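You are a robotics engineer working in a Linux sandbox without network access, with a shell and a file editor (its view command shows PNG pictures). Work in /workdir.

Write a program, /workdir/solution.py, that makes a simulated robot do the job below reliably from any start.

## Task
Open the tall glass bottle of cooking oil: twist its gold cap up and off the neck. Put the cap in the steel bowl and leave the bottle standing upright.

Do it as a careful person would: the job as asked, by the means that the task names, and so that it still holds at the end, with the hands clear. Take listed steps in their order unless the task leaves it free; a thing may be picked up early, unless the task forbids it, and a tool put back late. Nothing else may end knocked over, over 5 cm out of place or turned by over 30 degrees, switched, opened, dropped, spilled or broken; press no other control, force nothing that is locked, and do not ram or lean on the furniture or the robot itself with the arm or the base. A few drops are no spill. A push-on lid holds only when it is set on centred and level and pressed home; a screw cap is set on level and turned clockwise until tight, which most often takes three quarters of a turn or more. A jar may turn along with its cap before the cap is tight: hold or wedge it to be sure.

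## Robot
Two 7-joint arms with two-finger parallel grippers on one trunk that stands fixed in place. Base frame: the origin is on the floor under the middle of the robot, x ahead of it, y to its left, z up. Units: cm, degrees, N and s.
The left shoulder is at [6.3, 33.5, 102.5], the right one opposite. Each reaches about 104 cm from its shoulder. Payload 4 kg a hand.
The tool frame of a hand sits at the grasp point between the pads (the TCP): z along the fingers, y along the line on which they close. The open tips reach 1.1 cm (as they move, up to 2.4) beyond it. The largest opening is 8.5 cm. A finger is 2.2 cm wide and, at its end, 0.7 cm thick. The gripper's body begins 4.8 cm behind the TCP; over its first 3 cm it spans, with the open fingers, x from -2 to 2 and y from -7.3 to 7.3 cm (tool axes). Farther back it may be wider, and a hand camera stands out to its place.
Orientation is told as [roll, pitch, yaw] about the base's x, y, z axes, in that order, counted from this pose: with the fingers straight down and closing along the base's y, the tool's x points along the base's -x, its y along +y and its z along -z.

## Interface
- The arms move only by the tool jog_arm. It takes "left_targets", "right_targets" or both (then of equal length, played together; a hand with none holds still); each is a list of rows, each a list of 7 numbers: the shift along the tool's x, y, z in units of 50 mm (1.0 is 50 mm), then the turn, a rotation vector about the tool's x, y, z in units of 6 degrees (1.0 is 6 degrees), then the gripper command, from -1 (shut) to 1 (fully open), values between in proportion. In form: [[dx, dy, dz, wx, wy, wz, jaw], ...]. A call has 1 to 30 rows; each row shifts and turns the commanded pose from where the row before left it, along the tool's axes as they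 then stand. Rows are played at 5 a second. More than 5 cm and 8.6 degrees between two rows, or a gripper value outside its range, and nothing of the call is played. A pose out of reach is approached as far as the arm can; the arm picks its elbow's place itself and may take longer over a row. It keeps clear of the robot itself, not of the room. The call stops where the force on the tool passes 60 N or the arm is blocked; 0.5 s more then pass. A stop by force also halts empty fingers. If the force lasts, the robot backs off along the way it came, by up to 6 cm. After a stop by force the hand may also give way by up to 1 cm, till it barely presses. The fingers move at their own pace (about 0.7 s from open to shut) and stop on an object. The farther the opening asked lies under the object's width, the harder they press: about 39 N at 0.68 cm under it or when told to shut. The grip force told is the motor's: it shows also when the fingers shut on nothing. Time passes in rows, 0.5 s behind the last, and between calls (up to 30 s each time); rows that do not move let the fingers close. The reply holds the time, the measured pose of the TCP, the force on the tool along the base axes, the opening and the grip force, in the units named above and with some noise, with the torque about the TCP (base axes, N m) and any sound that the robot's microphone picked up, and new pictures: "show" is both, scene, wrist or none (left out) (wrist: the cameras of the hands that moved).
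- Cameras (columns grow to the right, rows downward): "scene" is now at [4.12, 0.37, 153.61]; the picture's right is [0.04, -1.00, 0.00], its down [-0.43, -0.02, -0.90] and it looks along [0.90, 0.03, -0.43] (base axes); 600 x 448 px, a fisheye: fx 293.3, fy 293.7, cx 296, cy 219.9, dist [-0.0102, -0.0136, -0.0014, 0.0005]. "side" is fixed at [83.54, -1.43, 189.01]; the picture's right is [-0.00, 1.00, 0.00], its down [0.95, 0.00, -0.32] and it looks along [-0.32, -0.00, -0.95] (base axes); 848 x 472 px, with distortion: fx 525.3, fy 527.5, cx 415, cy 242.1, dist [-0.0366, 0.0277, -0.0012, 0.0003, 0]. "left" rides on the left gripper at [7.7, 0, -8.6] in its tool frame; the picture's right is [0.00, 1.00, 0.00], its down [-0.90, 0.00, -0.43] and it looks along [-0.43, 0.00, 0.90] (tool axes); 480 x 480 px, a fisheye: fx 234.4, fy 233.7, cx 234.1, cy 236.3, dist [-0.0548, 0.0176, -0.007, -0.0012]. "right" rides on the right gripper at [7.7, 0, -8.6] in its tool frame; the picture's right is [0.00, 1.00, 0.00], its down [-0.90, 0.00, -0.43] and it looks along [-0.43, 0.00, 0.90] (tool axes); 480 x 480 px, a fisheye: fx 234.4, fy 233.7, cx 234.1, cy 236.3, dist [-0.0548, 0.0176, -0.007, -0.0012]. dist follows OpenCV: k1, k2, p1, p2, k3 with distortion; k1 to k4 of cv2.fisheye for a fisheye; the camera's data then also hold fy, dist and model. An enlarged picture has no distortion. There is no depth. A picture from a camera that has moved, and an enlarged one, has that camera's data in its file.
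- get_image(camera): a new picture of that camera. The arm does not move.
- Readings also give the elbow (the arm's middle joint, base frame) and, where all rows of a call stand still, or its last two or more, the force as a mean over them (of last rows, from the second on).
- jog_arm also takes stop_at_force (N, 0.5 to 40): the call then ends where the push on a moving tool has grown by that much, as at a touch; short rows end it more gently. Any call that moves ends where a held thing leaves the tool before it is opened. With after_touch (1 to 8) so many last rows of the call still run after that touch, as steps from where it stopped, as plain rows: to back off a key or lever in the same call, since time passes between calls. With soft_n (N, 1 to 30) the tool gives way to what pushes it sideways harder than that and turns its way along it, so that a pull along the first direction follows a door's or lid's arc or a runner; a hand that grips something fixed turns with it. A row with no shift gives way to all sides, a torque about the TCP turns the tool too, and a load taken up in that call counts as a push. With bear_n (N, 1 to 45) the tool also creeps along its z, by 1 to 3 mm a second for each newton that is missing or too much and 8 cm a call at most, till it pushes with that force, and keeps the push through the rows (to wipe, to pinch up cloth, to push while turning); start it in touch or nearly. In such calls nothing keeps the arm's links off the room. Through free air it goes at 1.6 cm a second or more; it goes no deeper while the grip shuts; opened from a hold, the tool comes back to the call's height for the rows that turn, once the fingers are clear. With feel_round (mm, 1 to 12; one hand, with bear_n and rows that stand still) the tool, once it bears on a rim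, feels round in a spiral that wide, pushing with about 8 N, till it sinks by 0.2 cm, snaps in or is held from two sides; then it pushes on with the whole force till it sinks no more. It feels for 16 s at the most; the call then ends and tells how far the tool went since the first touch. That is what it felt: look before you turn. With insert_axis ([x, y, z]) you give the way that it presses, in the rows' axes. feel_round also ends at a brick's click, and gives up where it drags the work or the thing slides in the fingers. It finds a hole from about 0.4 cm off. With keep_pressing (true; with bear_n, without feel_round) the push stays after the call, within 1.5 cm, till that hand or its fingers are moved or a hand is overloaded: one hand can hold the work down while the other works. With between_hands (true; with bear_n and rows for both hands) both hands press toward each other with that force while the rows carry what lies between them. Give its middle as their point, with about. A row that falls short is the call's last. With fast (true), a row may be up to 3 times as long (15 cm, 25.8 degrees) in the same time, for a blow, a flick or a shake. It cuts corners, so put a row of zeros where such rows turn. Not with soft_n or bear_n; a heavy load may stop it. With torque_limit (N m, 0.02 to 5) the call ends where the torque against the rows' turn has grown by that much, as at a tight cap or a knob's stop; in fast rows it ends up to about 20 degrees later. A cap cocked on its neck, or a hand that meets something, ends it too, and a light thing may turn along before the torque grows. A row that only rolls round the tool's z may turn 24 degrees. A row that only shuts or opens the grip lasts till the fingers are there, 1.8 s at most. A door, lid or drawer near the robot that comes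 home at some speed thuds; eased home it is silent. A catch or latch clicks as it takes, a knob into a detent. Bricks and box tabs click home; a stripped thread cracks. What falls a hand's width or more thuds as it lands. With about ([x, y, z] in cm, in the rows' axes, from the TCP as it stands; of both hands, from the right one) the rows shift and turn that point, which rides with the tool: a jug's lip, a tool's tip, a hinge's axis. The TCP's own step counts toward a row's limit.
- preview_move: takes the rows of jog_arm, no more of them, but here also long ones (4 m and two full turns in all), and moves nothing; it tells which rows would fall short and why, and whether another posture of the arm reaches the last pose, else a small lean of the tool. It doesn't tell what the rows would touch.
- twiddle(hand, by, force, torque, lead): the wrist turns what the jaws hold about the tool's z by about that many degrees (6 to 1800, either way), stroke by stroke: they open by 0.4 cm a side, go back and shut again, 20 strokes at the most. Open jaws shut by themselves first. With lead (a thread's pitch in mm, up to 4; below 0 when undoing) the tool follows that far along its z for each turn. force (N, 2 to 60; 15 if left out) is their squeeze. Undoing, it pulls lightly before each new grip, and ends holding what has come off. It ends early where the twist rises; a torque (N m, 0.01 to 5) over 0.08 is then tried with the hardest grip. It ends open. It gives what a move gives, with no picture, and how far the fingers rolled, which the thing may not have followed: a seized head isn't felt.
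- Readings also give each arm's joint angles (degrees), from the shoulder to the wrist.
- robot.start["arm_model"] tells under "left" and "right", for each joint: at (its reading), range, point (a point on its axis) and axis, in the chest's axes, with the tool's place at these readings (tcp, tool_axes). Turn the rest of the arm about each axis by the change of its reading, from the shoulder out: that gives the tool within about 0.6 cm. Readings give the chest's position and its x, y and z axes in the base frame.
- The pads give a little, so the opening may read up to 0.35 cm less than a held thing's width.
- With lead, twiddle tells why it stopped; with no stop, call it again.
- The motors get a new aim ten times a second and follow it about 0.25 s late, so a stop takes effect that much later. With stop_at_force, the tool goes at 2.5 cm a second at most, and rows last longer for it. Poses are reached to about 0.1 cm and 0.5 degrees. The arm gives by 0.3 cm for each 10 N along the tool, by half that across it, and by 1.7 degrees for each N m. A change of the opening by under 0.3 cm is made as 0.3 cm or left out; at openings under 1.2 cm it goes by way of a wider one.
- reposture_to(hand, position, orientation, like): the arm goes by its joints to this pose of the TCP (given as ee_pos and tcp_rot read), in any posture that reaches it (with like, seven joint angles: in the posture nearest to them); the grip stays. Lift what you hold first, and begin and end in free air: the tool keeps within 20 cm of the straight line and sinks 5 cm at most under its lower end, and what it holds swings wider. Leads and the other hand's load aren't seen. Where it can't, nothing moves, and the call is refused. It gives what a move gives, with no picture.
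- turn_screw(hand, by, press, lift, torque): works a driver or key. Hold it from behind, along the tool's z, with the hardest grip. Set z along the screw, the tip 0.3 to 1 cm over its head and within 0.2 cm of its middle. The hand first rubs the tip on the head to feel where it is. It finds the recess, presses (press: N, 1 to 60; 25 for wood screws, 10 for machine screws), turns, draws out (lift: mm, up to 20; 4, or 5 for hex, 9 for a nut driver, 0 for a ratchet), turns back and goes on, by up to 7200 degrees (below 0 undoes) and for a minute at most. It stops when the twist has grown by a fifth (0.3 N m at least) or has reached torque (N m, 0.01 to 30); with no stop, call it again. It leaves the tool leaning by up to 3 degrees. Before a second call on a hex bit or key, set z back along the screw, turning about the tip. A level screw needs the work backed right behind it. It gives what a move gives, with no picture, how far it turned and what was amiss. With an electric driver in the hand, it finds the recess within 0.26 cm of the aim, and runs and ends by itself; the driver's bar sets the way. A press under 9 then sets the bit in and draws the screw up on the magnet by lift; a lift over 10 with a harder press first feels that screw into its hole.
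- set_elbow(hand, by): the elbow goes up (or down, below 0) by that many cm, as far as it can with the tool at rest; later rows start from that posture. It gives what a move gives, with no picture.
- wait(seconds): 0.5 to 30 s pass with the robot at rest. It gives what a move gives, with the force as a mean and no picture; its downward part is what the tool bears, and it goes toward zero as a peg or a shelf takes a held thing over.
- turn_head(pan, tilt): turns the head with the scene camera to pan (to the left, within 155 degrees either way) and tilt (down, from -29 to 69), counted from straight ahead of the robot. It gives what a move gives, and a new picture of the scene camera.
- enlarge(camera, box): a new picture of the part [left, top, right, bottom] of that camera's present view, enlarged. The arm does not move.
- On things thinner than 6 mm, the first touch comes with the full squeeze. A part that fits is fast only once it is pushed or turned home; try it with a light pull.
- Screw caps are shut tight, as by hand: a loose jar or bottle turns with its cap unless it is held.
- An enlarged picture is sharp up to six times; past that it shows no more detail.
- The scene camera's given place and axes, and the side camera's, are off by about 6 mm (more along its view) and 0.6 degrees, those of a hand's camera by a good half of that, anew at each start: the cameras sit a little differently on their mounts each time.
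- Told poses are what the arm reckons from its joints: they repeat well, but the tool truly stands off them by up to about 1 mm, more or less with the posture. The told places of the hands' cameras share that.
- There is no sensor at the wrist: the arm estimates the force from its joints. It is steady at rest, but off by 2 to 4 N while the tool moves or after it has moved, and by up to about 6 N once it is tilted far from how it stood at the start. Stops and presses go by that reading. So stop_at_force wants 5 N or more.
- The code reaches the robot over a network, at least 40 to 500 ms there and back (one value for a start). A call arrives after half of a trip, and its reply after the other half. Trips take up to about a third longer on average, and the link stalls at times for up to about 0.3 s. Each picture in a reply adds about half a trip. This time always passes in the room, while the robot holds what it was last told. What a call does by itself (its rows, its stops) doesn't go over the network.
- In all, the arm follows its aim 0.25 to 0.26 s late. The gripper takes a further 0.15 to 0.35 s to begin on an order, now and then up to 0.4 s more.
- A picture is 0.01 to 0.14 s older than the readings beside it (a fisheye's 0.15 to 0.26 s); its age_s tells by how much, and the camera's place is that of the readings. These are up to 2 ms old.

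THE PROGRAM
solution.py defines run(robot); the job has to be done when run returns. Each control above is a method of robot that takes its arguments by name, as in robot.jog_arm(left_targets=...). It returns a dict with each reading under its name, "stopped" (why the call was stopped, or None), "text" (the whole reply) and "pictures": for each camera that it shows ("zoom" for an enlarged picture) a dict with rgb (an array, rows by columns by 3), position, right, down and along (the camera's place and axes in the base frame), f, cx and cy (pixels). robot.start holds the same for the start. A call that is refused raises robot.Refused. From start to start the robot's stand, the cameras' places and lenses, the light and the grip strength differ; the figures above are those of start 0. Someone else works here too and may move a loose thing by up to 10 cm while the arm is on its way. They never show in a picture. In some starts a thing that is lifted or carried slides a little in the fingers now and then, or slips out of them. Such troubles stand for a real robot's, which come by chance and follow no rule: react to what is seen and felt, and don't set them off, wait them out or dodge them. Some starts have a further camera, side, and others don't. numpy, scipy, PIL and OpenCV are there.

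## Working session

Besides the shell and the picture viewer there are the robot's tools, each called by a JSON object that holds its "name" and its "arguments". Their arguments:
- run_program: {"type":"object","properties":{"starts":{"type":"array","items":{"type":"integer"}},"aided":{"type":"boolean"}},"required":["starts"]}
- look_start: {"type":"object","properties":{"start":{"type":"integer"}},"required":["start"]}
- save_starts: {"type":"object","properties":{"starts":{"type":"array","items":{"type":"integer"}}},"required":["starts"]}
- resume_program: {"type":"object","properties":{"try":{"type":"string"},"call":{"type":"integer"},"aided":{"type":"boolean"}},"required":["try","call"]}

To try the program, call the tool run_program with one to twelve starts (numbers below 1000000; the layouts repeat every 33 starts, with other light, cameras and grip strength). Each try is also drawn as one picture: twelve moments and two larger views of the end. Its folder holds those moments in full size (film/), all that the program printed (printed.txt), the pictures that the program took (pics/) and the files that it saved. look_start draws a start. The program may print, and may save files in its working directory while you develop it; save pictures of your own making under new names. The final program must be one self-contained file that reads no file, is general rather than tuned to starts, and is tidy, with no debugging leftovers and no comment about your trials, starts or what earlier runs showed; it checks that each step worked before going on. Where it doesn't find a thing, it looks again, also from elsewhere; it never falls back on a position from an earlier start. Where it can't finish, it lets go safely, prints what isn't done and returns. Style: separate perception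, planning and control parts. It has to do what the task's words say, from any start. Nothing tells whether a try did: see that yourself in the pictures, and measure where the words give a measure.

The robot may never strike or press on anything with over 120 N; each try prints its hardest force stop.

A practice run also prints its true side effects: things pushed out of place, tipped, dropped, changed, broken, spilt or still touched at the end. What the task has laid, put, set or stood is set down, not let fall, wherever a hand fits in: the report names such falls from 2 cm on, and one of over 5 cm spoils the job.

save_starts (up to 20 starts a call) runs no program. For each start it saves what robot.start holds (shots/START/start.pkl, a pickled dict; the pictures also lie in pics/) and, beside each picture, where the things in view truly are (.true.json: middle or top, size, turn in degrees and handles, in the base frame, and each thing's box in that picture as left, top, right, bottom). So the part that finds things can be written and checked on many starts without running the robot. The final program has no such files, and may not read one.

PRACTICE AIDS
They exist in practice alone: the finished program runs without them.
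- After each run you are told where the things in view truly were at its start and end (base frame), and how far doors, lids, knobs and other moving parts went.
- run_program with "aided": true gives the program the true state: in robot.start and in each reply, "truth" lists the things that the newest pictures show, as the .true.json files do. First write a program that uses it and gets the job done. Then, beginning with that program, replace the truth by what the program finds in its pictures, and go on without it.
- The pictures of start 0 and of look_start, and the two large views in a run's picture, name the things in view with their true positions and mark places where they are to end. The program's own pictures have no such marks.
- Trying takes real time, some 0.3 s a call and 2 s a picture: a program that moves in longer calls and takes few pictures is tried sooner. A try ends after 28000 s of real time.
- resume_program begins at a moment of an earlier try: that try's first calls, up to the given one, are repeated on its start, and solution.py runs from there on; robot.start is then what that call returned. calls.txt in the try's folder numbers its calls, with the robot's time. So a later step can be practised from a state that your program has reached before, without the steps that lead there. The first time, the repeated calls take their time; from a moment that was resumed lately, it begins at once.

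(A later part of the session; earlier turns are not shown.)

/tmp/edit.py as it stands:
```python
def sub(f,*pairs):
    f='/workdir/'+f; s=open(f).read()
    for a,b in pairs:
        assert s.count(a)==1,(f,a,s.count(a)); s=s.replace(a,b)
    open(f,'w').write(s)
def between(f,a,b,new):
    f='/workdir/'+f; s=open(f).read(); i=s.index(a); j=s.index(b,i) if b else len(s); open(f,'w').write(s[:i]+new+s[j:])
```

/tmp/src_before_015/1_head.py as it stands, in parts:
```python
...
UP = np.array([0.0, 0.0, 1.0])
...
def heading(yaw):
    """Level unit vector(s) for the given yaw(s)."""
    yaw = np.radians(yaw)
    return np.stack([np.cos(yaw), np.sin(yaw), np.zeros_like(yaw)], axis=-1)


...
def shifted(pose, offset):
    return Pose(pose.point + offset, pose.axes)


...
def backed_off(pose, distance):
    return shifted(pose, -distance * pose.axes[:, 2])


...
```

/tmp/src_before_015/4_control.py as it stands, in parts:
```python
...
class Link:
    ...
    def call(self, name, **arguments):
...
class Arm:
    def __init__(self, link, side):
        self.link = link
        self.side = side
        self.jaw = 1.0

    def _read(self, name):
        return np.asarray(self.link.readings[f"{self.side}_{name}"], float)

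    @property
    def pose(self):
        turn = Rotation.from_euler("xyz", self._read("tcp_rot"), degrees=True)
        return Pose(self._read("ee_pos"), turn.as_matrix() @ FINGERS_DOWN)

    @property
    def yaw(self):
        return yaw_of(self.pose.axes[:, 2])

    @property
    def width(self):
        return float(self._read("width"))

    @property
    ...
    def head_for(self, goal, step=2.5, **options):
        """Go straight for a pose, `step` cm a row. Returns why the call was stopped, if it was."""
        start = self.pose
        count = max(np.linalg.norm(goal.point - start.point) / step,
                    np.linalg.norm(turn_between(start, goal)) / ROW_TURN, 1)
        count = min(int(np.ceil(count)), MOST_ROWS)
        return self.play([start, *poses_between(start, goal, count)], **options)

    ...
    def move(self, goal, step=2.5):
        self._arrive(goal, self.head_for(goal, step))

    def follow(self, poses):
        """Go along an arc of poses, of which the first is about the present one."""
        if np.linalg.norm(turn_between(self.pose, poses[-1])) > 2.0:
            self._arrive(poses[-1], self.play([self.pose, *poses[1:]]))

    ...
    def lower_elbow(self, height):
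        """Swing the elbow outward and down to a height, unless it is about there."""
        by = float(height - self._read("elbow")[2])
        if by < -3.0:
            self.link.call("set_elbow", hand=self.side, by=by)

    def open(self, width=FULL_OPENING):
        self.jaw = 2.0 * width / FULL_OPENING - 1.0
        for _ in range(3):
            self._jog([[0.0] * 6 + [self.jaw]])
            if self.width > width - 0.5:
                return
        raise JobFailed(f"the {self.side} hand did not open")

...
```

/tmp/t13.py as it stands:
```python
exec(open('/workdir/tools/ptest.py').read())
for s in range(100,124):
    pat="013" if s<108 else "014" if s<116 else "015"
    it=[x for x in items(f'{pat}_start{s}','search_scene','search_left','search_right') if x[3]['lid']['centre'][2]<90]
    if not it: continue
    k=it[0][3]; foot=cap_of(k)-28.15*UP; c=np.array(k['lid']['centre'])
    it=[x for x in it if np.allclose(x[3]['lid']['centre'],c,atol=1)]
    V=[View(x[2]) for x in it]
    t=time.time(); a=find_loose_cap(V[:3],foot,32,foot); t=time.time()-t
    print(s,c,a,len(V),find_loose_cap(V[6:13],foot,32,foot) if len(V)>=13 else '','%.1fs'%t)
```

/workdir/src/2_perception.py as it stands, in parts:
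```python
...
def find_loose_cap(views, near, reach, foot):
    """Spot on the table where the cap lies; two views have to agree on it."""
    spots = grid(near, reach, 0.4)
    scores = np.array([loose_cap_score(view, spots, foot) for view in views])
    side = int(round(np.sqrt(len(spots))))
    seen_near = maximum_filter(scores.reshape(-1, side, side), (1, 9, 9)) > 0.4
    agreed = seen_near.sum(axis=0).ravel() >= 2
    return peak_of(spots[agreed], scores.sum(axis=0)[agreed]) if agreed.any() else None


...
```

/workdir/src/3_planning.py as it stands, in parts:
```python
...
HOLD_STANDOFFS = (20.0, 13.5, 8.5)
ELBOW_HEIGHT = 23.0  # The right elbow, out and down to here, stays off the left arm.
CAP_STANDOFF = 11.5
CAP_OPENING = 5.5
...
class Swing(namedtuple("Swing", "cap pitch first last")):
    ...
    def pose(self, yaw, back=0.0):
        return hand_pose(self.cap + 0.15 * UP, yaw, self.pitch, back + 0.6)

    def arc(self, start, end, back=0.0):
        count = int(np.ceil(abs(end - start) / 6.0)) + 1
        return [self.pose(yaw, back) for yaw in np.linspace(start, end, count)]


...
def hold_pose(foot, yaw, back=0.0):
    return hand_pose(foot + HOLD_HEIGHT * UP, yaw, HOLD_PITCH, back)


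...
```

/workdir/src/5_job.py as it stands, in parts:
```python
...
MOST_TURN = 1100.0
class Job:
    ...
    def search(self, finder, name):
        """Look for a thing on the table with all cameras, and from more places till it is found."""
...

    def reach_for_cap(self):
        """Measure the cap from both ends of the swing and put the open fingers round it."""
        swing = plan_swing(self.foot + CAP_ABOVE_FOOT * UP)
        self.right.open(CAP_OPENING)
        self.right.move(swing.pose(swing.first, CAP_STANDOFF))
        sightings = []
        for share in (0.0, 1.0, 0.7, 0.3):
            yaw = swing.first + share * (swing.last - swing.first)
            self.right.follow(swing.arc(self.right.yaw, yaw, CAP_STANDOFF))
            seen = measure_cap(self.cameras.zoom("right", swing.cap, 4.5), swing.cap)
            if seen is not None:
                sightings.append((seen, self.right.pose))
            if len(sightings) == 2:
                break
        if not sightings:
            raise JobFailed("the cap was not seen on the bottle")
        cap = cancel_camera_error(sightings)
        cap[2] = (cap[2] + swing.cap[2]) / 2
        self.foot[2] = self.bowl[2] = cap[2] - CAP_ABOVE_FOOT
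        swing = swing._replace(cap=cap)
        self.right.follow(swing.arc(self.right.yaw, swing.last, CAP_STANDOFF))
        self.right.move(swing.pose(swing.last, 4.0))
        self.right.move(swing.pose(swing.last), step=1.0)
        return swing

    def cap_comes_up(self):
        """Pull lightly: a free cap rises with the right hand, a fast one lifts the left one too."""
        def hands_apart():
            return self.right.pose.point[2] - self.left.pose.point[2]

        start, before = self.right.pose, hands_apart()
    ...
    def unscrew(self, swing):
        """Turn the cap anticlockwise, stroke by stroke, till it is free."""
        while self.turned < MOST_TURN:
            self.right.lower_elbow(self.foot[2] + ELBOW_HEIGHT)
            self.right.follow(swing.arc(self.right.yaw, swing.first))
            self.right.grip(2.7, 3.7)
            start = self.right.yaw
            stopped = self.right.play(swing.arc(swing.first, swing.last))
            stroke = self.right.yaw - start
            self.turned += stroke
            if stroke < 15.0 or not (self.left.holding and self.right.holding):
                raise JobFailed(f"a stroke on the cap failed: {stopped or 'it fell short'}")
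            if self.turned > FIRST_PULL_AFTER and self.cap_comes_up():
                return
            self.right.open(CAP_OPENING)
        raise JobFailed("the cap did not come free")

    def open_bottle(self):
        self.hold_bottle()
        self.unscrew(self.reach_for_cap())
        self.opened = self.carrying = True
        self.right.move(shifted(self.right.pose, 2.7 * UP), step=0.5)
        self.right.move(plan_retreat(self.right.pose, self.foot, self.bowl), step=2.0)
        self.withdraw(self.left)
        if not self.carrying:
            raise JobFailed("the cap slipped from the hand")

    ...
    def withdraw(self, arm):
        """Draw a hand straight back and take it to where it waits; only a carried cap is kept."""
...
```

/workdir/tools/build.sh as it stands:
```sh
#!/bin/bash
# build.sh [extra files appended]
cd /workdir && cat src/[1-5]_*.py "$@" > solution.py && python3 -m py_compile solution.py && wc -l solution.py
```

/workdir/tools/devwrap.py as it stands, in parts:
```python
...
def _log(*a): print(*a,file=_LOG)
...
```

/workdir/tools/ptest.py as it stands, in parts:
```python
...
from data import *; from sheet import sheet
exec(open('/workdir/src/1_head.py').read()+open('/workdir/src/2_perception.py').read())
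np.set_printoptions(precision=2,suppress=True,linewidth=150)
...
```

```bash
cd /workdir && grep -h 'find_loose_cap ->' runs/016_start119/log.txt | head -2; python3 - <<'E'
exec(open('/tmp/edit.py').read())
sub('src/2_perception.py',('(1, 9, 9)) > 0.4','(1, 9, 9)) > 0.5'))
E
python3 /tmp/t13.py | awk '/None/' 
cat > tools/dev_move.py <<'E'

# ---- development: really shift the bottle, then work from stale beliefs
_rng=np.random.default_rng(); _state={}
_attempt,_hold,_set=Job.attempt,Job.hold_bottle,Job.set_cap_in_bowl
def _moving(self):
    if 'old' not in _state:
        old=self.foot.copy(); _state['old']=old
        _hold(self); p=self.left.pose
        ang=float(_rng.choice([0,0,45,90,135,170,-45,-65])); turn=float(_rng.choice([0,0,-25,-12,12]))
        print('move',ang,turn); _log('MOVE',ang,turn)
        self.left.move(shifted(p,.8*UP))
        goal=hold_pose(self.foot+10*heading(ang),self.left.yaw+turn,.4)
        self.left.head_for(shifted(goal,.8*UP),step=1.5)
        self.left.head_for(shifted(self.left.pose,-.9*UP),step=.3)
        self.foot=old.copy(); self.withdraw(self.left); _state['stale']=True; _log('MOVED')
    _attempt(self)
def _stale_hold(self):
    if _state.pop('stale',None): self.foot=_state['old'].copy()
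    _hold(self)
def _stale_set(self):
    if 'bowl' not in _state:
        _state['bowl']=a=float(_rng.uniform(120,330)); self.bowl=self.bowl+10*heading(a); print('bowl belief',round(a))
    _set(self)
Job.attempt,Job.hold_bottle,Job.set_cap_in_bowl=_moving,_stale_hold,_stale_set
E
tools/build.sh tools/devwrap.py tools/dev_move.py
```

```text
    find_loose_cap -> None
    find_loose_cap -> [84.03 -12.47 85.15]
103 [106.8  -2.2  87. ] None 39 None 0.5s
104 [ 76.8 -16.9  86. ] None 39 None 0.5s
106 [ 80.1 -22.   86. ] None 39 [ 80.9 -21.8  85. ] 0.5s
110 [ 76.9 -23.8  86.6] None 9  0.6s
981 solution.py
```

{"name": "run_program", "arguments": {"starts": [130,131,132,133,134,135,136,137,138,139], "aided": true}}

```text
start 130: the program ran to its end; ended at 226 s after 162 calls; force stops 0; side effects: none; picture: runs/017_start130/film.png
truly, at the start (base frame, cm): canola oil bottle middle [81.0, 0.0, 99.4], turned 180.0 degrees
truly, at the end (base frame, cm): canola oil bottle middle [92.6, -0.3, 99.4], turned 163.0 degrees; washing machine soap drawer middle [64.7, 21.5, 77.0], slid to 0.0 (shut 0.0, open 20.0); steel bowl middle [68.0, -14.0, 88.2], turned 180.0 degrees; duster middle [104.8, -3.4, 140.1], its own corners [[112.7, 6.4, 140.1], [97.9, 6.9, 140.1], [97.3, -12.8, 140.2], [112.0, -13.2, 140.3]], 100% lying open; washing machine program dial middle [55.6, 3.5, 77.6], turned to -0.0 degrees (shut 0.0, open 315.0); lid middle [67.1, -14.8, 86.4], turned 95.0 degrees
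truly, parts that move: washing machine program dial turns from 0 (shut) to 315 (open) degrees: -0 at the start, -0 to -0 on the way, -0 at the end; washing machine soap drawer slides from 0 (shut) to 200 (open) mm: 0 at the start, 0 to 0 on the way, 0 at the end; washing machine stop cock turns from 0 (shut) to 90 (open) degrees: 90 at the start, 90 to 90 on the way, 90 at the end
move 0.0 -12.0
Setback: jog_arm was refused: row 1 steps farther than a row can; nothing moved.
bowl belief 207
Done: the cap lies in the bowl and the open bottle stands upright.

start 131: the program ran to its end; ended at 202 s after 111 calls; force stops 0; side effects: none; picture: runs/017_start131/film.png
truly, at the start (base frame, cm): canola oil bottle middle [81.0, 0.0, 99.4], turned 180.0 degrees
truly, at the end (base frame, cm): canola oil bottle middle [80.9, 10.2, 99.4], turned 169.0 degrees; washing machine soap drawer middle [64.7, 21.5, 77.0], slid to 0.0 (shut 0.0, open 20.0); steel bowl middle [68.0, -14.0, 88.2], turned 180.0 degrees; washing machine program dial middle [55.6, 3.5, 77.6], turned to -0.0 degrees (shut 0.0, open 315.0)
truly, parts that move: washing machine program dial turns from 0 (shut) to 315 (open) degrees: -0 at the start, -0 to -0 on the way, -0 at the end; washing machine soap drawer slides from 0 (shut) to 200 (open) mm: 0 at the start, 0 to 0 on the way, 0 at the end; washing machine stop cock turns from 0 (shut) to 90 (open) degrees: 90 at the start, 90 to 90 on the way, 90 at the end
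move 90.0 -12.0
bowl belief 137
Done: the cap lies in the bowl and the open bottle stands upright.

start 132: the program ran to its end; ended at 188 s after 117 calls; force stops 0; side effects: none; picture: runs/017_start132/film.png
truly, at the start (base frame, cm): canola oil bottle middle [81.0, -5.0, 99.4], turned 180.0 degrees
truly, at the end (base frame, cm): canola oil bottle middle [91.1, -4.9, 99.4], turned 169.0 degrees; washing machine soap drawer middle [64.7, 16.5, 77.0], slid to 0.0 (shut 0.0, open 20.0); steel bowl middle [68.0, -19.0, 88.2], turned 180.0 degrees; washing machine program dial middle [55.6, -1.5, 77.6], turned to -0.0 degrees (shut 0.0, open 315.0); duster middle [104.8, -8.4, 140.1], its own corners [[112.7, 1.4, 140.1], [97.9, 1.9, 140.1], [97.3, -17.8, 140.2], [112.0, -18.2, 140.3]], 100% lying open; lid middle [67.1, -19.2, 86.4], turned 85.0 degrees
truly, parts that move: washing machine program dial turns from 0 (shut) to 315 (open) degrees: -0 at the start, -0 to -0 on the way, -0 at the end; washing machine soap drawer slides from 0 (shut) to 200 (open) mm: 0 at the start, 0 to 0 on the way, 0 at the end; washing machine stop cock turns from 0 (shut) to 90 (open) degrees: 90 at the start, 90 to 90 on the way, 90 at the end
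move 0.0 -12.0
bowl belief 303
Done: the cap lies in the bowl and the open bottle stands upright.

start 133: the program ran to its end; ended at 214 s after 124 calls; force stops 0; side effects: none; picture: runs/017_start133/film.png
truly, at the start (base frame, cm): canola oil bottle middle [86.0, 0.0, 99.4], turned 180.0 degrees
truly, at the end (base frame, cm): canola oil bottle middle [96.3, -0.4, 99.4], turned 167.0 degrees; washing machine soap drawer middle [69.7, 21.5, 77.0], slid to 0.0 (shut 0.0, open 20.0); steel bowl middle [73.0, -14.0, 88.2], turned 180.0 degrees; washing machine program dial middle [60.6, 3.5, 77.6], turned to -0.0 degrees (shut 0.0, open 315.0); duster middle [109.8, -3.4, 140.1], its own corners [[117.7, 6.4, 140.1], [102.9, 6.9, 140.1], [102.3, -12.8, 140.2], [117.0, -13.2, 140.3]], 100% lying open; lid middle [72.2, -14.0, 86.4], turned 71.0 degrees
truly, parts that move: washing machine program dial turns from 0 (shut) to 315 (open) degrees: -0 at the start, -0 to -0 on the way, -0 at the end; washing machine soap drawer slides from 0 (shut) to 200 (open) mm: 0 at the start, 0 to 0 on the way, 0 at the end; washing machine stop cock turns from 0 (shut) to 90 (open) degrees: 90 at the start, 90 to 90 on the way, 90 at the end
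move 0.0 -12.0
bowl belief 293
Done: the cap lies in the bowl and the open bottle stands upright.

start 134: the program ran to its end; ended at 183 s after 99 calls; force stops 0; side effects: none; picture: runs/017_start134/film.png
truly, at the start (base frame, cm): canola oil bottle middle [81.0, 0.0, 99.4], turned 180.0 degrees
truly, at the end (base frame, cm): canola oil bottle middle [81.1, 9.9, 99.4], turned -170.0 degrees; washing machine soap drawer middle [64.7, 21.5, 77.0], slid to 0.0 (shut 0.0, open 20.0); steel bowl middle [68.0, -14.0, 88.2], turned 180.0 degrees; washing machine program dial middle [55.6, 3.5, 77.6], turned to -0.0 degrees (shut 0.0, open 315.0); lid middle [66.0, -14.3, 86.4], turned 76.0 degrees
truly, parts that move: washing machine program dial turns from 0 (shut) to 315 (open) degrees: -0 at the start, -0 to -0 on the way, -0 at the end; washing machine soap drawer slides from 0 (shut) to 200 (open) mm: 0 at the start, 0 to 0 on the way, 0 at the end; washing machine stop cock turns from 0 (shut) to 90 (open) degrees: 90 at the start, 90 to 90 on the way, 90 at the end
move 90.0 12.0
bowl belief 182
Done: the cap lies in the bowl and the open bottle stands upright.

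start 135: the program ran to its end; ended at 159 s after 103 calls; force stops 0; side effects: none; picture: runs/017_start135/film.png
truly, at the start (base frame, cm): canola oil bottle middle [81.0, -5.0, 99.4], turned 180.0 degrees
truly, at the end (base frame, cm): canola oil bottle middle [81.2, 4.6, 99.4], turned 179.0 degrees; washing machine soap drawer middle [64.7, 16.5, 77.0], slid to 0.0 (shut 0.0, open 20.0); steel bowl middle [68.0, -19.0, 88.2], turned 180.0 degrees; washing machine program dial middle [55.6, -1.5, 77.6], turned to -0.0 degrees (shut 0.0, open 315.0); lid middle [67.7, -18.8, 86.4], turned 67.0 degrees
truly, parts that move: washing machine program dial turns from 0 (shut) to 315 (open) degrees: -0 at the start, -0 to -0 on the way, -0 at the end; washing machine soap drawer slides from 0 (shut) to 200 (open) mm: 0 at the start, 0 to 0 on the way, 0 at the end; washing machine stop cock turns from 0 (shut) to 90 (open) degrees: 90 at the start, 90 to 90 on the way, 90 at the end
move 90.0 0.0
bowl belief 233
Done: the cap lies in the bowl and the open bottle stands upright.

start 136: the program ran to its end; ended at 163 s after 109 calls; force stops 0; side effects: none; picture: runs/017_start136/film.png
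truly, at the start (base frame, cm): canola oil bottle middle [86.0, 0.0, 99.4], turned 180.0 degrees
truly, at the end (base frame, cm): canola oil bottle middle [93.3, -6.4, 99.4], turned -178.0 degrees; steel bowl middle [73.0, -14.0, 88.2], turned 180.0 degrees; lid middle [71.5, -14.0, 86.4], turned 92.0 degrees; washing machine program dial middle [60.6, 3.5, 77.6], turned to -0.0 degrees (shut 0.0, open 315.0); washing machine soap drawer middle [69.7, 21.5, 77.0], slid to 0.0 (shut 0.0, open 20.0)
truly, parts that move: washing machine program dial turns from 0 (shut) to 315 (open) degrees: -0 at the start, -0 to -0 on the way, -0 at the end; washing machine soap drawer slides from 0 (shut) to 200 (open) mm: 0 at the start, 0 to 0 on the way, 0 at the end; washing machine stop cock turns from 0 (shut) to 90 (open) degrees: 90 at the start, 90 to 90 on the way, 90 at the end
move -45.0 0.0
bowl belief 248
Done: the cap lies in the bowl and the open bottle stands upright.

start 137: the program ran to its end; ended at 174 s after 108 calls; force stops 0; side effects: none; picture: runs/017_start137/film.png
truly, at the start (base frame, cm): canola oil bottle middle [81.0, 0.0, 99.4], turned 180.0 degrees
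truly, at the end (base frame, cm): canola oil bottle middle [88.4, -6.5, 99.4], turned 158.0 degrees; steel bowl middle [68.0, -14.0, 88.2], turned 180.0 degrees; lid middle [68.0, -14.2, 86.4], turned 65.0 degrees; washing machine program dial middle [55.6, 3.5, 77.6], turned to -0.0 degrees (shut 0.0, open 315.0); washing machine soap drawer middle [64.7, 21.5, 77.0], slid to 0.0 (shut 0.0, open 20.0)
truly, parts that move: washing machine program dial turns from 0 (shut) to 315 (open) degrees: -0 at the start, -0 to -0 on the way, -0 at the end; washing machine soap drawer slides from 0 (shut) to 200 (open) mm: 0 at the start, 0 to 0 on the way, 0 at the end; washing machine stop cock turns from 0 (shut) to 90 (open) degrees: 90 at the start, 90 to 90 on the way, 90 at the end
move -45.0 -25.0
bowl belief 144
Done: the cap lies in the bowl and the open bottle stands upright.

start 138: the program ran to its end; ended at 154 s after 102 calls; force stops 0; side effects: none; picture: runs/017_start138/film.png
truly, at the start (base frame, cm): canola oil bottle middle [81.0, -5.0, 99.4], turned 180.0 degrees
truly, at the end (base frame, cm): canola oil bottle middle [71.0, -3.5, 99.4], turned -177.0 degrees; washing machine program dial middle [55.6, -1.5, 77.6], turned to -0.0 degrees (shut 0.0, open 315.0)
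truly, parts that move: washing machine program dial turns from 0 (shut) to 315 (open) degrees: -0 at the start, -0 to -0 on the way, -0 at the end; washing machine soap drawer slides from 0 (shut) to 200 (open) mm: 0 at the start, 0 to 0 on the way, 0 at the end; washing machine stop cock turns from 0 (shut) to 90 (open) degrees: 90 at the start, 90 to 90 on the way, 90 at the end; tumble dryer start button slides from 0 (shut) to 2 (open) mm: -0 at the start, -0 to -0 on the way, -0 at the end
move 170.0 12.0
bowl belief 149
Done: the cap lies in the bowl and the open bottle stands upright.

start 139: the program ran to its end; ended at 173 s after 115 calls; force stops 0; side effects: none; picture: runs/017_start139/film.png
truly, at the start (base frame, cm): canola oil bottle middle [86.0, 0.0, 99.4], turned 180.0 degrees
truly, at the end (base frame, cm): canola oil bottle middle [93.4, 6.9, 99.4], turned 179.0 degrees; washing machine soap drawer middle [69.7, 21.5, 77.0], slid to 0.0 (shut 0.0, open 20.0); steel bowl middle [73.0, -14.0, 88.2], turned 180.0 degrees; washing machine program dial middle [60.6, 3.5, 77.6], turned to -0.0 degrees (shut 0.0, open 315.0); lid middle [75.1, -13.2, 86.4], turned 144.0 degrees; duster middle [109.8, -3.4, 140.1], its own corners [[117.7, 6.4, 140.1], [102.9, 6.9, 140.1], [102.3, -12.8, 140.2], [117.0, -13.2, 140.3]], 100% lying open; work rag middle [79.8, 50.7, 85.1], its own corners [[91.3, 61.8, 85.1], [69.5, 62.4, 85.1], [68.8, 40.4, 85.1], [90.6, 39.8, 85.1]], 100% lying open
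truly, parts that move: washing machine program dial turns from 0 (shut) to 315 (open) degrees: -0 at the start, -0 to -0 on the way, -0 at the end; washing machine soap drawer slides from 0 (shut) to 200 (open) mm: 0 at the start, 0 to 0 on the way, 0 at the end; washing machine stop cock turns from 0 (shut) to 90 (open) degrees: 90 at the start, 90 to 90 on the way, 90 at the end
move 45.0 0.0
bowl belief 214
Done: the cap lies in the bowl and the open bottle stands upright.
```

```bash
cd /workdir && awk '/MOVED/{f=1} f' runs/017_start130/log.txt | grep -v '   pic\|spot_capped' | sed 's/ q\[[^]]*\]//' | cut -c1-150 | head -75; for s in 131 138; do echo $s; grep 'TRUTH lid\|TRUTH steel' runs/017_start$s/log.txt | tail -2; done
```

```text
MOVED
    find_bowl -> [68.30 -13.84 84.83]
    measure_cap -> [91.05 0.01 112.32]
  45.3 hold_bottle      jog l p[52.70 14.32 115.78] y-25 p15 F[1.6, -0.2, 0.2] w8.51 e[3, 35, 144] 
  48.8 approach_bottle  jog l p[61.65 -0.46 99.20] y0 p3 F[2.9, -0.4, -0.3] w8.51 e[25, 8, 131] 
    measure_cap -> [91.63 0.15 112.52]
  49.9 approach_bottle  jog l p[61.65 -0.47 99.19] y-0 p3 F[3.0, -0.4, -0.1] w8.51 e[25, 8, 131] 
  51.5 approach_bottle  jog l p[71.71 0.12 98.69] y0 p3 F[2.1, 0.1, -0.3] w8.51 e[29, 9, 128] 
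    measure_cap -> [91.19 0.18 112.44]
  53.8 approach_bottle  jog l p[77.67 0.07 98.33] y0 p3 F[2.8, 1.4, 0.2] w8.51 e[32, 10, 126] 
    measure_cap -> [91.07 0.21 112.36]
  55.2 approach_bottle  jog l p[82.51 0.27 97.87] y0 p3 F[0.5, -0.3, 0.9] w8.51 e[34, 10, 124] 
    measure_cap -> [91.08 0.21 112.39]
    measure_bottle_yaw -> 75.0
  56.8 approach_bottle  jog l p[77.58 0.27 98.30] y-0 p3 F[3.3, 0.7, 0.9] w8.51 e[32, 10, 126] 
  58.2 approach_bottle  jog l p[78.17 3.82 98.25] y-16 p3 F[3.1, 1.0, 0.8] w8.51 e[35, 16, 128] 
    measure_cap -> [91.12 0.15 112.41]
  59.5 approach_bottle  jog l p[82.99 2.55 97.91] y-16 p3 F[1.4, 0.7, 1.0] w8.51 e[37, 16, 126] 
    measure_cap -> [91.01 0.21 112.33]
    measure_bottle_yaw -> 81.0
  60.9 hold_bottle      jog l p[84.29 2.10 97.82] y-16 p3 F[1.7, 0.6, 0.2] w8.51 e[37, 16, 125] 
  62.5 hold_bottle      jog l p[90.57 0.35 97.50] y-16 p3 F[1.5, 1.4, -0.2] w8.51 e[40, 16, 121] 
  64.6 hold_bottle      jog l p[90.53 0.28 97.55] y-16 p3 F[1.3, -0.1, 0.0] w6.23 e[40, 16, 121] 
    plan_swing -> Swing(cap=array([91.01, 0.21, 112.33]), pitch=25.0, first=np.float64(-0.3017121784790646), last=np.float64(49.698287821520935))
  65.8 reach_for_cap    jog r p[56.69 -11.68 127.82] y20 p42 F[-0.2, -0.9, -0.9] w5.52 e[7, -33, 145] 
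  69.6 reach_for_cap    jog r p[80.09 0.24 117.80] y-0 p25 F[0.8, -0.7, -1.3] w5.52 e[25, -15, 136] 
  71.2 reach_for_cap    jog r p[80.06 0.32 117.51] y-0 p25 F[-0.3, -0.8, -0.5] w5.52 e[25, -15, 135] 
    measure_cap -> [90.73 -0.03 112.99]
  74.2 reach_for_cap    jog r p[83.93 -8.11 117.58] y50 p25 F[-0.2, 0.9, -0.8] w5.52 e[40, -46, 125] 
    measure_cap -> [90.93 -0.01 113.00]
    cancel_camera_error -> [90.81 0.17 113.00]
  76.5 reach_for_cap    jog r p[88.04 -3.06 114.79] y50 p25 F[0.7, -0.5, -1.9] w5.52 e[43, -39, 121] 
  78.2 reach_for_cap    jog r p[90.56 -0.27 112.99] y50 p25 F[0.3, -0.2, 0.1] w5.52 e[45, -35, 119] 
    TRUTH canola oil bottle [90.8, 0.3, 99.6] 163.0 10
    TRUTH lid [88.4, 1.0, 113.1] 163.0 10
  82.9 unscrew          set r p[88.06 3.45 116.19] y53 p23 F[-0.2, -3.3, -0.2] w5.52 e[47, -30, 111] 
    TRUTH lid [89.2, 0.6, 113.2] 163.0 7
  85.8 withdraw         jog r p[85.24 -6.43 116.84] y50 p25 F[-0.2, 0.1, -0.5] w5.52 e[48, -38, 108] 
  88.9 withdraw         jog r p[66.03 -10.75 127.53] y20 p42 F[-0.3, -0.5, -0.9] w5.52 e[41, -40, 125] 
    TRUTH canola oil bottle [93.0, -0.6, 99.5] 163.0 2
    TRUTH lid [93.5, -0.7, 113.2] 163.0 2
  91.4 withdraw         jog l p[90.60 0.20 97.70] y-16 p3 F[1.5, 1.0, 0.2] w8.51 e[40, 16, 121] 
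    TRUTH canola oil bottle [92.5, -0.4, 99.4] 163.0 0
    TRUTH lid [92.5, -0.4, 113.1] 163.0 0
  93.3 withdraw         jog l p[81.95 2.75 98.07] y-16 p3 F[1.8, 1.8, -0.2] w8.51 e[36, 16, 126] 
  96.3 withdraw         jog l p[62.04 15.23 115.49] y-25 p15 F[2.5, 1.3, -0.9] w8.51 e[12, 33, 144] 
    find_bowl -> [68.45 -14.43 84.51]
    measure_cap -> [92.73 -0.44 112.38]
  98.1 hold_bottle      jog l p[62.04 15.22 115.48] y-25 p15 F[2.3, 1.2, -1.1] w8.51 e[12, 33, 144] 
 101.8 approach_bottle  jog l p[72.65 -0.33 98.54] y-0 p3 F[1.5, 0.5, 2.6] w8.51 e[27, 6, 127] 
    measure_cap -> [92.83 -0.30 112.46]
 103.3 approach_bottle  jog l p[79.46 -0.32 98.37] y0 p3 F[0.9, 1.7, -0.3] w8.51 e[31, 7, 125] 
    measure_cap -> [92.71 -0.24 112.38]
 105.4 approach_bottle  jog l p[84.17 -0.33 97.97] y-0 p3 F[2.5, 0.3, 0.8] w8.51 e[33, 8, 122] 
    measure_cap -> [92.64 -0.22 112.32]
    measure_bottle_yaw -> 72.0
 107.2 approach_bottle  jog l p[79.15 -0.20 98.07] y-0 p3 F[2.1, 0.3, 1.7] w8.51 e[31, 7, 125] 
 108.8 approach_bottle  jog l p[79.80 3.90 98.19] y-18 p3 F[1.2, 0.5, 0.4] w8.51 e[35, 15, 127] 
    measure_cap -> [92.74 -0.31 112.43]
 110.3 approach_bottle  jog l p[84.69 2.36 98.01] y-18 p3 F[2.0, 1.7, 0.3] w8.51 e[37, 15, 125] 
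    measure_cap -> [92.67 -0.25 112.38]
    measure_bottle_yaw -> 69.0
 111.7 hold_bottle      jog l p[85.99 1.87 97.89] y-18 p3 F[1.0, 1.8, 1.3] w8.51 e[37, 15, 124] 
 113.3 hold_bottle      jog l p[92.34 -0.07 97.68] y-18 p3 F[0.7, 0.1, 0.2] w8.51 e[40, 15, 120] 
    TRUTH lid [92.6, -0.1, 113.2] 164.0 1
 115.2 hold_bottle      jog l p[92.25 -0.13 97.64] y-18 p3 F[1.5, -1.1, 0.0] w6.16 e[40, 15, 120] 
    plan_swing -> Swing(cap=array([92.67, -0.25, 112.38]), pitch=25.0, first=np.float64(-0.9437796800190057), last=np.float64(45.056220319980994))
 116.8 reach_for_cap    jog r p[66.05 -10.81 127.48] y20 p42 F[-0.2, 0.1, -1.6] w5.52 e[41, -40, 125] 
 119.3 reach_for_cap    jog r p[81.66 -0.10 117.59] y-1 p25 F[1.6, -0.5, -1.6] w5.52 e[44, -27, 119] 
    measure_cap -> [92.41 -0.30 113.00]
 122.1 reach_for_cap    jog r p[84.99 -7.98 117.56] y45 p25 F[0.4, 0.3, -1.2] w5.52 e[45, -45, 113] 
    measure_cap -> [92.49 -0.47 113.12]
    cancel_camera_error -> [92.62 -0.31 113.06]
 123.6 reach_for_cap    jog r p[89.63 -3.33 114.86] y45 p25 F[0.2, -0.4, -1.9] w5.52 e[46, -38, 113] 
 125.3 reach_for_cap    jog r p[92.25 -0.66 113.13] y45 p25 F[0.2, 0.0, -0.3] w5.52 e[47, -33, 113] 
131
    TRUTH lid [68.5, -13.3, 87.5] 68.0 42
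    TRUTH lid [67.2, -13.8, 86.4] 62.0 0
138
    TRUTH lid [68.8, -19.1, 87.4] 81.0 42
    TRUTH lid [67.7, -19.4, 86.4] 77.0 0
```

View /workdir/runs/017_start138/film.png

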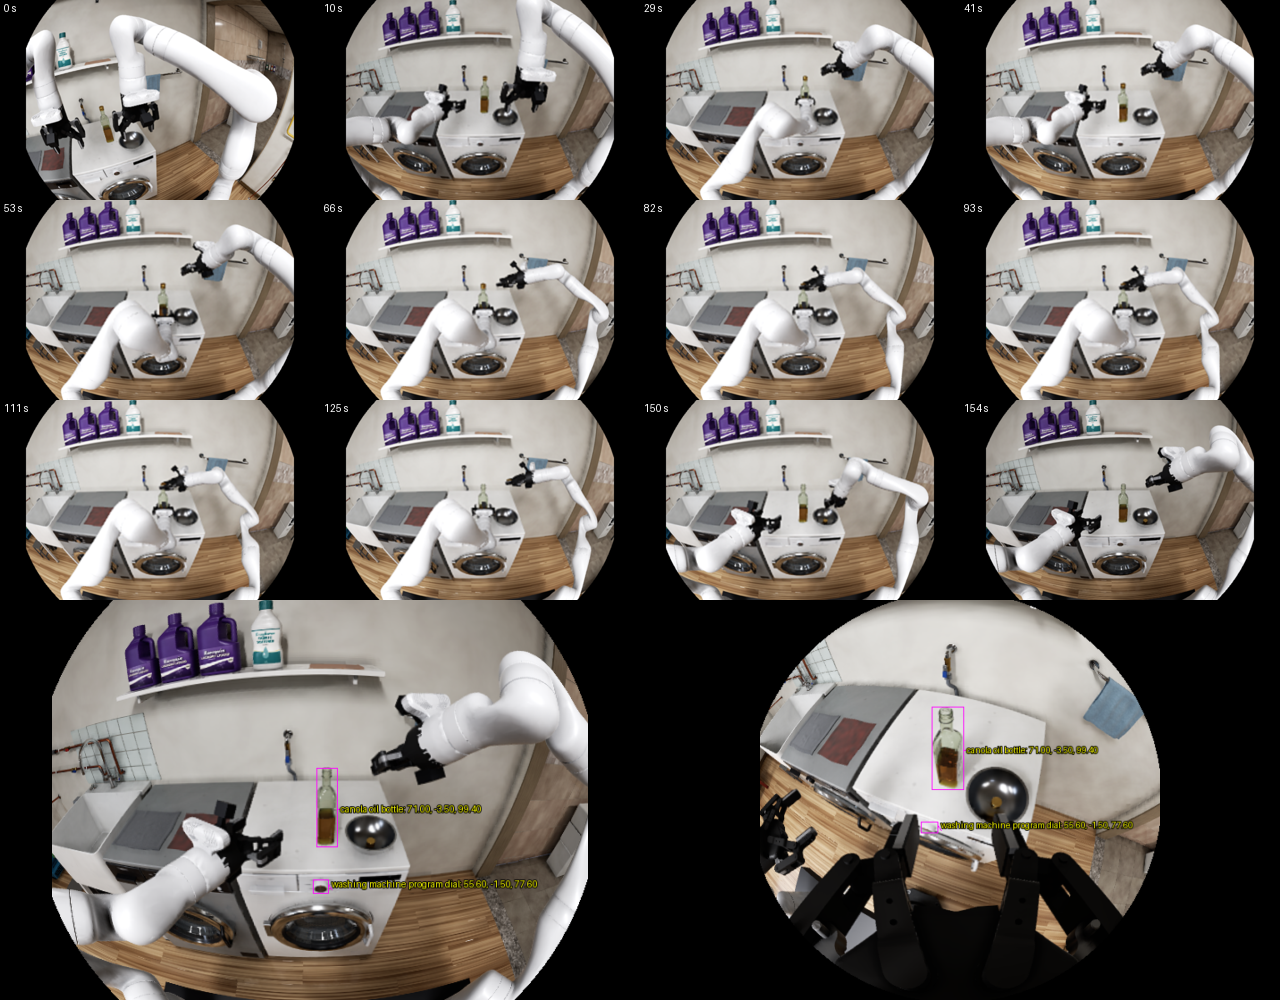

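```bash
cd /workdir && cat > /tmp/t17.py <<'E'
import re,glob,numpy as np
rx=re.compile(r'\s*(\S+) (\S+)\s+(\w+) r p\[(.*?)\] y(\S+) p(\S+) F.* e\[(.*?)\] q\[(.*?)\]')
for f in sorted(glob.glob('runs/01[2-7]_*/log.txt')):
    prev=None; out=[]; zs=[]
    for l in open(f):
        m=rx.match(l)
        if not m: continue
        p=np.array(m[4].split(),float); e=eval(m[7]); q=eval(m[8])
        if m[3]=='set': out.append('[y%s d%.1f e%d>%d q4 %d q6 %d>%d]'%(m[5],np.linalg.norm(p-prev[0]),prev[1][2],e[2],q[3],prev[2][5],q[5]))
        if m[2]=='unscrew': zs.append(e[2]); x=p[:2].round()
        prev=(p,e,q)
    if f[5:8] in('016','017') or any(float(re.search(r'd(\S+)',o)[1])>.4 for o in out): print(f[5:17],x,' '.join(out),min(zs),max(zs))
E
python3 /tmp/t17.py; grep -n 'unscrew' runs/017_start130/log.txt | head -2 | cut -c1-200; grep -B1 -m1 'unscrew' runs/017_start130/log.txt | head -1; grep 'reach_for_cap' runs/017_start130/log.txt | grep jog | head -6 | cut -c1-200
```

```text
015_start123 [86. -0.] [y61 d0.1 e118>108 q4 31 q6 53>73] [y61 d0.5 e111>109 q4 31 q6 64>71] [y61 d0.0 e112>111 q4 30 q6 64>64] 108 124
016_start117 [86. -1.] [y61 d0.0 e118>108 q4 32 q6 52>70] [y61 d0.1 e111>108 q4 32 q6 64>72] [y61 d0.0 e111>108 q4 32 q6 64>72] 108 114
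016_start119 [86. -0.] [y61 d0.0 e119>119 q4 29 q6 54>54] [y61 d0.0 e118>108 q4 31 q6 52>72] [y61 d0.0 e112>109 q4 30 q6 64>72] 108 132
016_start121 [86. -1.] [y61 d0.1 e118>108 q4 32 q6 52>72] [y61 d0.0 e111>111 q4 31 q6 64>64] [y61 d0.0 e113>108 q4 32 q6 60>72] 108 120
016_start124 [81. -1.] [y62 d0.0 e119>108 q4 50 q6 46>64] [y62 d0.0 e114>108 q4 50 q6 54>65] [y62 d0.1 e113>108 q4 50 q6 55>66] 108 126
016_start125 [81.  0.] [y63 d0.0 e118>109 q4 47 q6 48>64] [y63 d0.0 e115>109 q4 47 q6 52>65] [y63 d0.1 e112>108 q4 47 q6 56>64] 108 129
016_start126 [81. -1.] [y62 d0.1 e118>108 q4 49 q6 48>65] [y62 d0.1 e112>108 q4 49 q6 56>66] [y62 d0.0 e112>108 q4 50 q6 56>64] 108 123
016_start127 [81. -1.] [y62 d0.1 e119>108 q4 50 q6 46>66] [y62 d0.1 e114>108 q4 49 q6 54>65] 108 126
016_start128 [81. -1.] [y62 d0.0 e118>108 q4 50 q6 46>65] [y62 d0.0 e114>108 q4 50 q6 52>65] 108 128
017_start130 [92. -1.] [y53 d5.5 e119>111 q4 27 q6 45>61] [y45 d0.1 e113>109 q4 26 q6 52>63] [y45 d0.0 e112>109 q4 26 q6 55>62] [y45 d0.1 e112>109 q4 26 q6 55>62] [y45 d0.1 e112>109 q4 26 q6 55>63] [y45 d0.1 e111>109 q4 27 q6 55>62] [y45 d0.0 e112>109 q4 26 q6 55>63] [y45 d0.0 e112>110 q4 26 q6 54>58] 109 113
017_start131 [81. 10.] [y68 d0.1 e117>117 q4 30 q6 54>54] [y69 d0.1 e118>109 q4 30 q6 54>72] [y69 d0.0 e111>108 q4 30 q6 65>73] 108 132
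017_start132 [91. -5.] [y51 d0.2 e119>108 q4 28 q6 47>72] [y51 d0.0 e111>108 q4 28 q6 61>71] [y51 d0.0 e112>112 q4 28 q6 59>59] [y51 d0.0 e113>112 q4 26 q6 58>58] [y50 d0.1 e114>108 q4 30 q6 53>69] 108 122
017_start133 [96. -1.] [y39 d0.0 e118>108 q4 28 q6 30>49] [y38 d0.0 e111>109 q4 27 q6 42>49] [y38 d0.1 e111>109 q4 27 q6 42>49] [y38 d0.1 e111>108 q4 28 q6 42>48] 108 114
017_start134 [81.  9.] [y68 d0.0 e118>108 q4 32 q6 53>72] [y68 d0.1 e113>108 q4 31 q6 60>73] 108 123
017_start135 [81.  4.] [y65 d0.0 e119>108 q4 41 q6 48>67] [y65 d0.0 e112>108 q4 42 q6 58>67] [y65 d0.0 e111>108 q4 42 q6 60>67] 108 121
017_start136 [93. -7.] [y46 d0.1 e119>109 q4 26 q6 45>65] [y46 d0.1 e112>109 q4 26 q6 59>65] [y46 d0.0 e112>109 q4 26 q6 58>65] [y45 d0.1 e111>109 q4 27 q6 58>69] [y45 d0.1 e112>109 q4 26 q6 58>65] [y46 d0.1 e111>109 q4 26 q6 58>66] 109 113
017_start137 [88. -7.] [y56 d0.1 e119>108 q4 33 q6 51>71] [y56 d0.1 e112>108 q4 32 q6 60>71] 108 120
017_start138 [71. -4.] [y63 d0.0 e119>108 q4 77 q6 40>61] [y62 d0.1 e112>108 q4 77 q6 52>60] [y63 d0.0 e113>108 q4 77 q6 51>61] [y63 d0.0 e114>108 q4 77 q6 49>61] 108 128
017_start139 [93.  7.] [y43 d0.1 e118>108 q4 27 q6 30>49] [y43 d0.1 e111>108 q4 27 q6 42>49] [y43 d0.1 e111>108 q4 28 q6 41>48] [y43 d0.1 e111>108 q4 28 q6 42>48] 108 114
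109:  82.9 unscrew          set r p[88.06 3.45 116.19] y53 p23 F[-0.2, -3.3, -0.2] w5.52 e[47, -30, 111] q[6, 78, -141, 27, 104, 61, 31] 
174: 127.7 unscrew          set r p[92.24 -0.60 113.10] y45 p25 F[1.2, 1.1, -1.5] w5.52 e[47, -28, 109] q[9, 82, -163, 26, 132, 63, 25] 
    TRUTH lid [88.4, 1.0, 113.1] 163.0 10
  65.8 reach_for_cap    jog r p[56.69 -11.68 127.82] y20 p42 F[-0.2, -0.9, -0.9] w5.52 e[7, -33, 145] q[21, 1, -4, 81, 4, 50, -6] 
  69.6 reach_for_cap    jog r p[80.09 0.24 117.80] y-0 p25 F[0.8, -0.7, -1.3] w5.52 e[25, -15, 136] q[44, 38, 17, 62, 46, 32, -66] 
  71.2 reach_for_cap    jog r p[80.06 0.32 117.51] y-0 p25 F[-0.3, -0.8, -0.5] w5.52 e[25, -15, 135] q[44, 38, 16, 62, 46, 33, -65] 
  74.2 reach_for_cap    jog r p[83.93 -8.11 117.58] y50 p25 F[-0.2, 0.9, -0.8] w5.52 e[40, -46, 125] q[-19, 59, -77, 51, 31, 39, 30] 
  76.5 reach_for_cap    jog r p[88.04 -3.06 114.79] y50 p25 F[0.7, -0.5, -1.9] w5.52 e[43, -39, 121] q[-8, 64, -74, 38, 32, 42, 33] 
  78.2 reach_for_cap    jog r p[90.56 -0.27 112.99] y50 p25 F[0.3, -0.2, 0.1] w5.52 e[45, -35, 119] q[-1, 68, -73, 26, 32, 45, 36] 
```

```bash
cd /workdir && python3 - <<'E'
exec(open('/tmp/edit.py').read())
sub('src/4_control.py',
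('''        by = float(height - self._read("elbow")[2])
        if by < -3.0:
            self.link.call("set_elbow", hand=self.side, by=by)
''','''        if self.elbow_height > height + 3.0:
            self.link.call("set_elbow", hand=self.side, by=float(height - self.elbow_height))
'''),
('''    @property
    def width(self):''','''    @property
    def elbow_height(self):
        return self._read("elbow")[2]

    @property
    def width(self):'''))
sub('src/3_planning.py',('''ELBOW_HEIGHT = 23.0  # The right elbow, out and down to here, stays off the left arm.
''','''ELBOW_HEIGHTS = (22.0, 32.0)  # The right elbow, out and this low, stays off the left arm.
'''))
sub('src/5_job.py',
('''    def reach_for_cap(self):
        """Measure the cap from both ends of the swing and put the open fingers round it."""''',
'''    def survey_cap(self):
        """Measure the cap from both ends of the swing. Returns the swing round its true place."""'''),
('''        swing = swing._replace(cap=cap)
        self.right.follow(swing.arc(self.right.yaw, swing.last, CAP_STANDOFF))
        self.right.move(swing.pose(swing.last, 4.0))
        self.right.move(swing.pose(swing.last), step=1.0)
        return swing
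''','''        self.right.follow(swing.arc(self.right.yaw, swing.last, CAP_STANDOFF))
        return swing._replace(cap=cap)

    def surround_cap(self, swing):
        """Put the elbow out while the hand is well clear, then the open fingers round the cap."""
        self.right.lower_elbow(self.foot[2] + ELBOW_HEIGHTS[0])
        self.right.move(swing.pose(swing.last, CAP_STANDOFF - 2.0))
        self.right.move(swing.pose(swing.last, 4.0))
        self.right.move(swing.pose(swing.last), step=1.0)
'''),
('''        while self.turned < MOST_TURN:
            self.right.lower_elbow(self.foot[2] + ELBOW_HEIGHT)
''','''        self.surround_cap(swing)
        while self.turned < MOST_TURN:
'''),
('''                return
            self.right.open(CAP_OPENING)
''','''                return
            self.right.open(CAP_OPENING)
            if self.right.elbow_height > self.foot[2] + ELBOW_HEIGHTS[1]:
                self.right.move(backed_off(self.right.pose, CAP_STANDOFF), step=2.0)
                self.surround_cap(swing)
'''),
('self.unscrew(self.reach_for_cap())','self.unscrew(self.survey_cap())'))
E
tools/build.sh tools/devwrap.py
```

```text
967 solution.py
```

{"name": "run_program", "arguments": {"starts": [140,141,142,143,144,145], "aided": true}}

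```text
start 140: the program ran to its end; ended at 124 s after 75 calls; force stops 0; side effects: none; picture: runs/018_start140/film.png
truly, at the start (base frame, cm): canola oil bottle middle [81.0, 0.0, 99.4], turned 180.0 degrees
truly, at the end (base frame, cm): canola oil bottle middle [81.0, 0.1, 99.4], turned -180.0 degrees; washing machine program dial middle [55.6, 3.5, 77.6], turned to -0.0 degrees (shut 0.0, open 315.0); washing machine soap drawer middle [64.7, 21.5, 77.0], slid to 0.0 (shut 0.0, open 20.0); steel bowl middle [68.0, -14.0, 88.2], turned 180.0 degrees; lid middle [67.3, -14.4, 86.4], turned 74.0 degrees
truly, parts that move: washing machine program dial turns from 0 (shut) to 315 (open) degrees: -0 at the start, -0 to -0 on the way, -0 at the end; washing machine soap drawer slides from 0 (shut) to 200 (open) mm: 0 at the start, 0 to 0 on the way, 0 at the end; washing machine stop cock turns from 0 (shut) to 90 (open) degrees: 90 at the start, 90 to 90 on the way, 90 at the end
Done: the cap lies in the bowl and the open bottle stands upright.

start 141: the program ran to its end; ended at 122 s after 76 calls; force stops 0; side effects: none; picture: runs/018_start141/film.png
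truly, at the start (base frame, cm): canola oil bottle middle [81.0, -5.0, 99.4], turned 180.0 degrees
truly, at the end (base frame, cm): canola oil bottle middle [81.1, -4.6, 99.4], turned -179.0 degrees; washing machine program dial middle [55.6, -1.5, 77.6], turned to -0.0 degrees (shut 0.0, open 315.0); washing machine soap drawer middle [64.7, 16.5, 77.0], slid to 0.0 (shut 0.0, open 20.0); steel bowl middle [68.0, -19.0, 88.2], turned 180.0 degrees; lid middle [67.7, -18.7, 86.4], turned 39.0 degrees
truly, parts that move: washing machine program dial turns from 0 (shut) to 315 (open) degrees: -0 at the start, -0 to -0 on the way, -0 at the end; washing machine soap drawer slides from 0 (shut) to 200 (open) mm: 0 at the start, 0 to 0 on the way, 0 at the end; washing machine stop cock turns from 0 (shut) to 90 (open) degrees: 90 at the start, 90 to 90 on the way, 90 at the end
Done: the cap lies in the bowl and the open bottle stands upright.

start 142: the program ran to its end; ended at 145 s after 75 calls; force stops 0; side effects: none; picture: runs/018_start142/film.png
truly, at the start (base frame, cm): canola oil bottle middle [86.0, 0.0, 99.4], turned 180.0 degrees
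truly, at the end (base frame, cm): canola oil bottle middle [86.1, 0.3, 99.4], turned -179.0 degrees; washing machine program dial middle [60.6, 3.5, 77.6], turned to -0.0 degrees (shut 0.0, open 315.0); washing machine soap drawer middle [69.7, 21.5, 77.0], slid to 0.0 (shut 0.0, open 20.0); steel bowl middle [73.0, -14.0, 88.2], turned 180.0 degrees; lid middle [72.4, -14.6, 86.4], turned 68.0 degrees
truly, parts that move: washing machine program dial turns from 0 (shut) to 315 (open) degrees: -0 at the start, -0 to -0 on the way, -0 at the end; washing machine soap drawer slides from 0 (shut) to 200 (open) mm: 0 at the start, 0 to 0 on the way, 0 at the end; washing machine stop cock turns from 0 (shut) to 90 (open) degrees: 90 at the start, 90 to 90 on the way, 90 at the end
Done: the cap lies in the bowl and the open bottle stands upright.

start 143: the program ran to its end; ended at 127 s after 75 calls; force stops 0; side effects: none; picture: runs/018_start143/film.png
truly, at the start (base frame, cm): canola oil bottle middle [81.0, 0.0, 99.4], turned 180.0 degrees
truly, at the end (base frame, cm): canola oil bottle middle [81.0, -0.5, 99.4], turned 179.0 degrees; washing machine program dial middle [55.6, 3.5, 77.6], turned to -0.0 degrees (shut 0.0, open 315.0); washing machine soap drawer middle [64.7, 21.5, 77.0], slid to 0.0 (shut 0.0, open 20.0); steel bowl middle [68.0, -14.0, 88.2], turned 180.0 degrees; lid middle [68.0, -14.5, 86.4], turned 73.0 degrees
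truly, parts that move: washing machine program dial turns from 0 (shut) to 315 (open) degrees: -0 at the start, -0 to -0 on the way, -0 at the end; washing machine soap drawer slides from 0 (shut) to 200 (open) mm: 0 at the start, 0 to 0 on the way, 0 at the end; washing machine stop cock turns from 0 (shut) to 90 (open) degrees: 90 at the start, 90 to 90 on the way, 90 at the end
Done: the cap lies in the bowl and the open bottle stands upright.

start 144: the program ran to its end; ended at 138 s after 74 calls; force stops 0; side effects: none; picture: runs/018_start144/film.png
truly, at the start (base frame, cm): canola oil bottle middle [81.0, -5.0, 99.4], turned 180.0 degrees
truly, at the end (base frame, cm): canola oil bottle middle [81.1, -5.4, 99.4], turned 178.0 degrees; washing machine program dial middle [55.6, -1.5, 77.6], turned to -0.0 degrees (shut 0.0, open 315.0); washing machine soap drawer middle [64.7, 16.5, 77.0], slid to 0.0 (shut 0.0, open 20.0); steel bowl middle [68.0, -19.0, 88.2], turned 180.0 degrees; lid middle [66.9, -18.8, 86.4], turned 70.0 degrees
truly, parts that move: washing machine program dial turns from 0 (shut) to 315 (open) degrees: -0 at the start, -0 to -0 on the way, -0 at the end; washing machine soap drawer slides from 0 (shut) to 200 (open) mm: 0 at the start, 0 to 0 on the way, 0 at the end; washing machine stop cock turns from 0 (shut) to 90 (open) degrees: 90 at the start, 90 to 90 on the way, 90 at the end
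Done: the cap lies in the bowl and the open bottle stands upright.

start 145: the program ran to its end; ended at 124 s after 74 calls; force stops 0; side effects: none; picture: runs/018_start145/film.png
truly, at the start (base frame, cm): canola oil bottle middle [86.0, 0.0, 99.4], turned 180.0 degrees
truly, at the end (base frame, cm): canola oil bottle middle [86.0, -0.1, 99.4], turned 179.0 degrees; washing machine program dial middle [60.6, 3.5, 77.6], turned to -0.0 degrees (shut 0.0, open 315.0); washing machine soap drawer middle [69.7, 21.5, 77.0], slid to 0.0 (shut 0.0, open 20.0); steel bowl middle [73.0, -14.0, 88.2], turned 180.0 degrees; lid middle [72.8, -13.2, 86.4], turned 75.0 degrees
truly, parts that move: washing machine program dial turns from 0 (shut) to 315 (open) degrees: -0 at the start, -0 to -0 on the way, -0 at the end; washing machine soap drawer slides from 0 (shut) to 200 (open) mm: 0 at the start, 0 to 0 on the way, 0 at the end; washing machine stop cock turns from 0 (shut) to 90 (open) degrees: 90 at the start, 90 to 90 on the way, 90 at the end
Done: the cap lies in the bowl and the open bottle stands upright.
```

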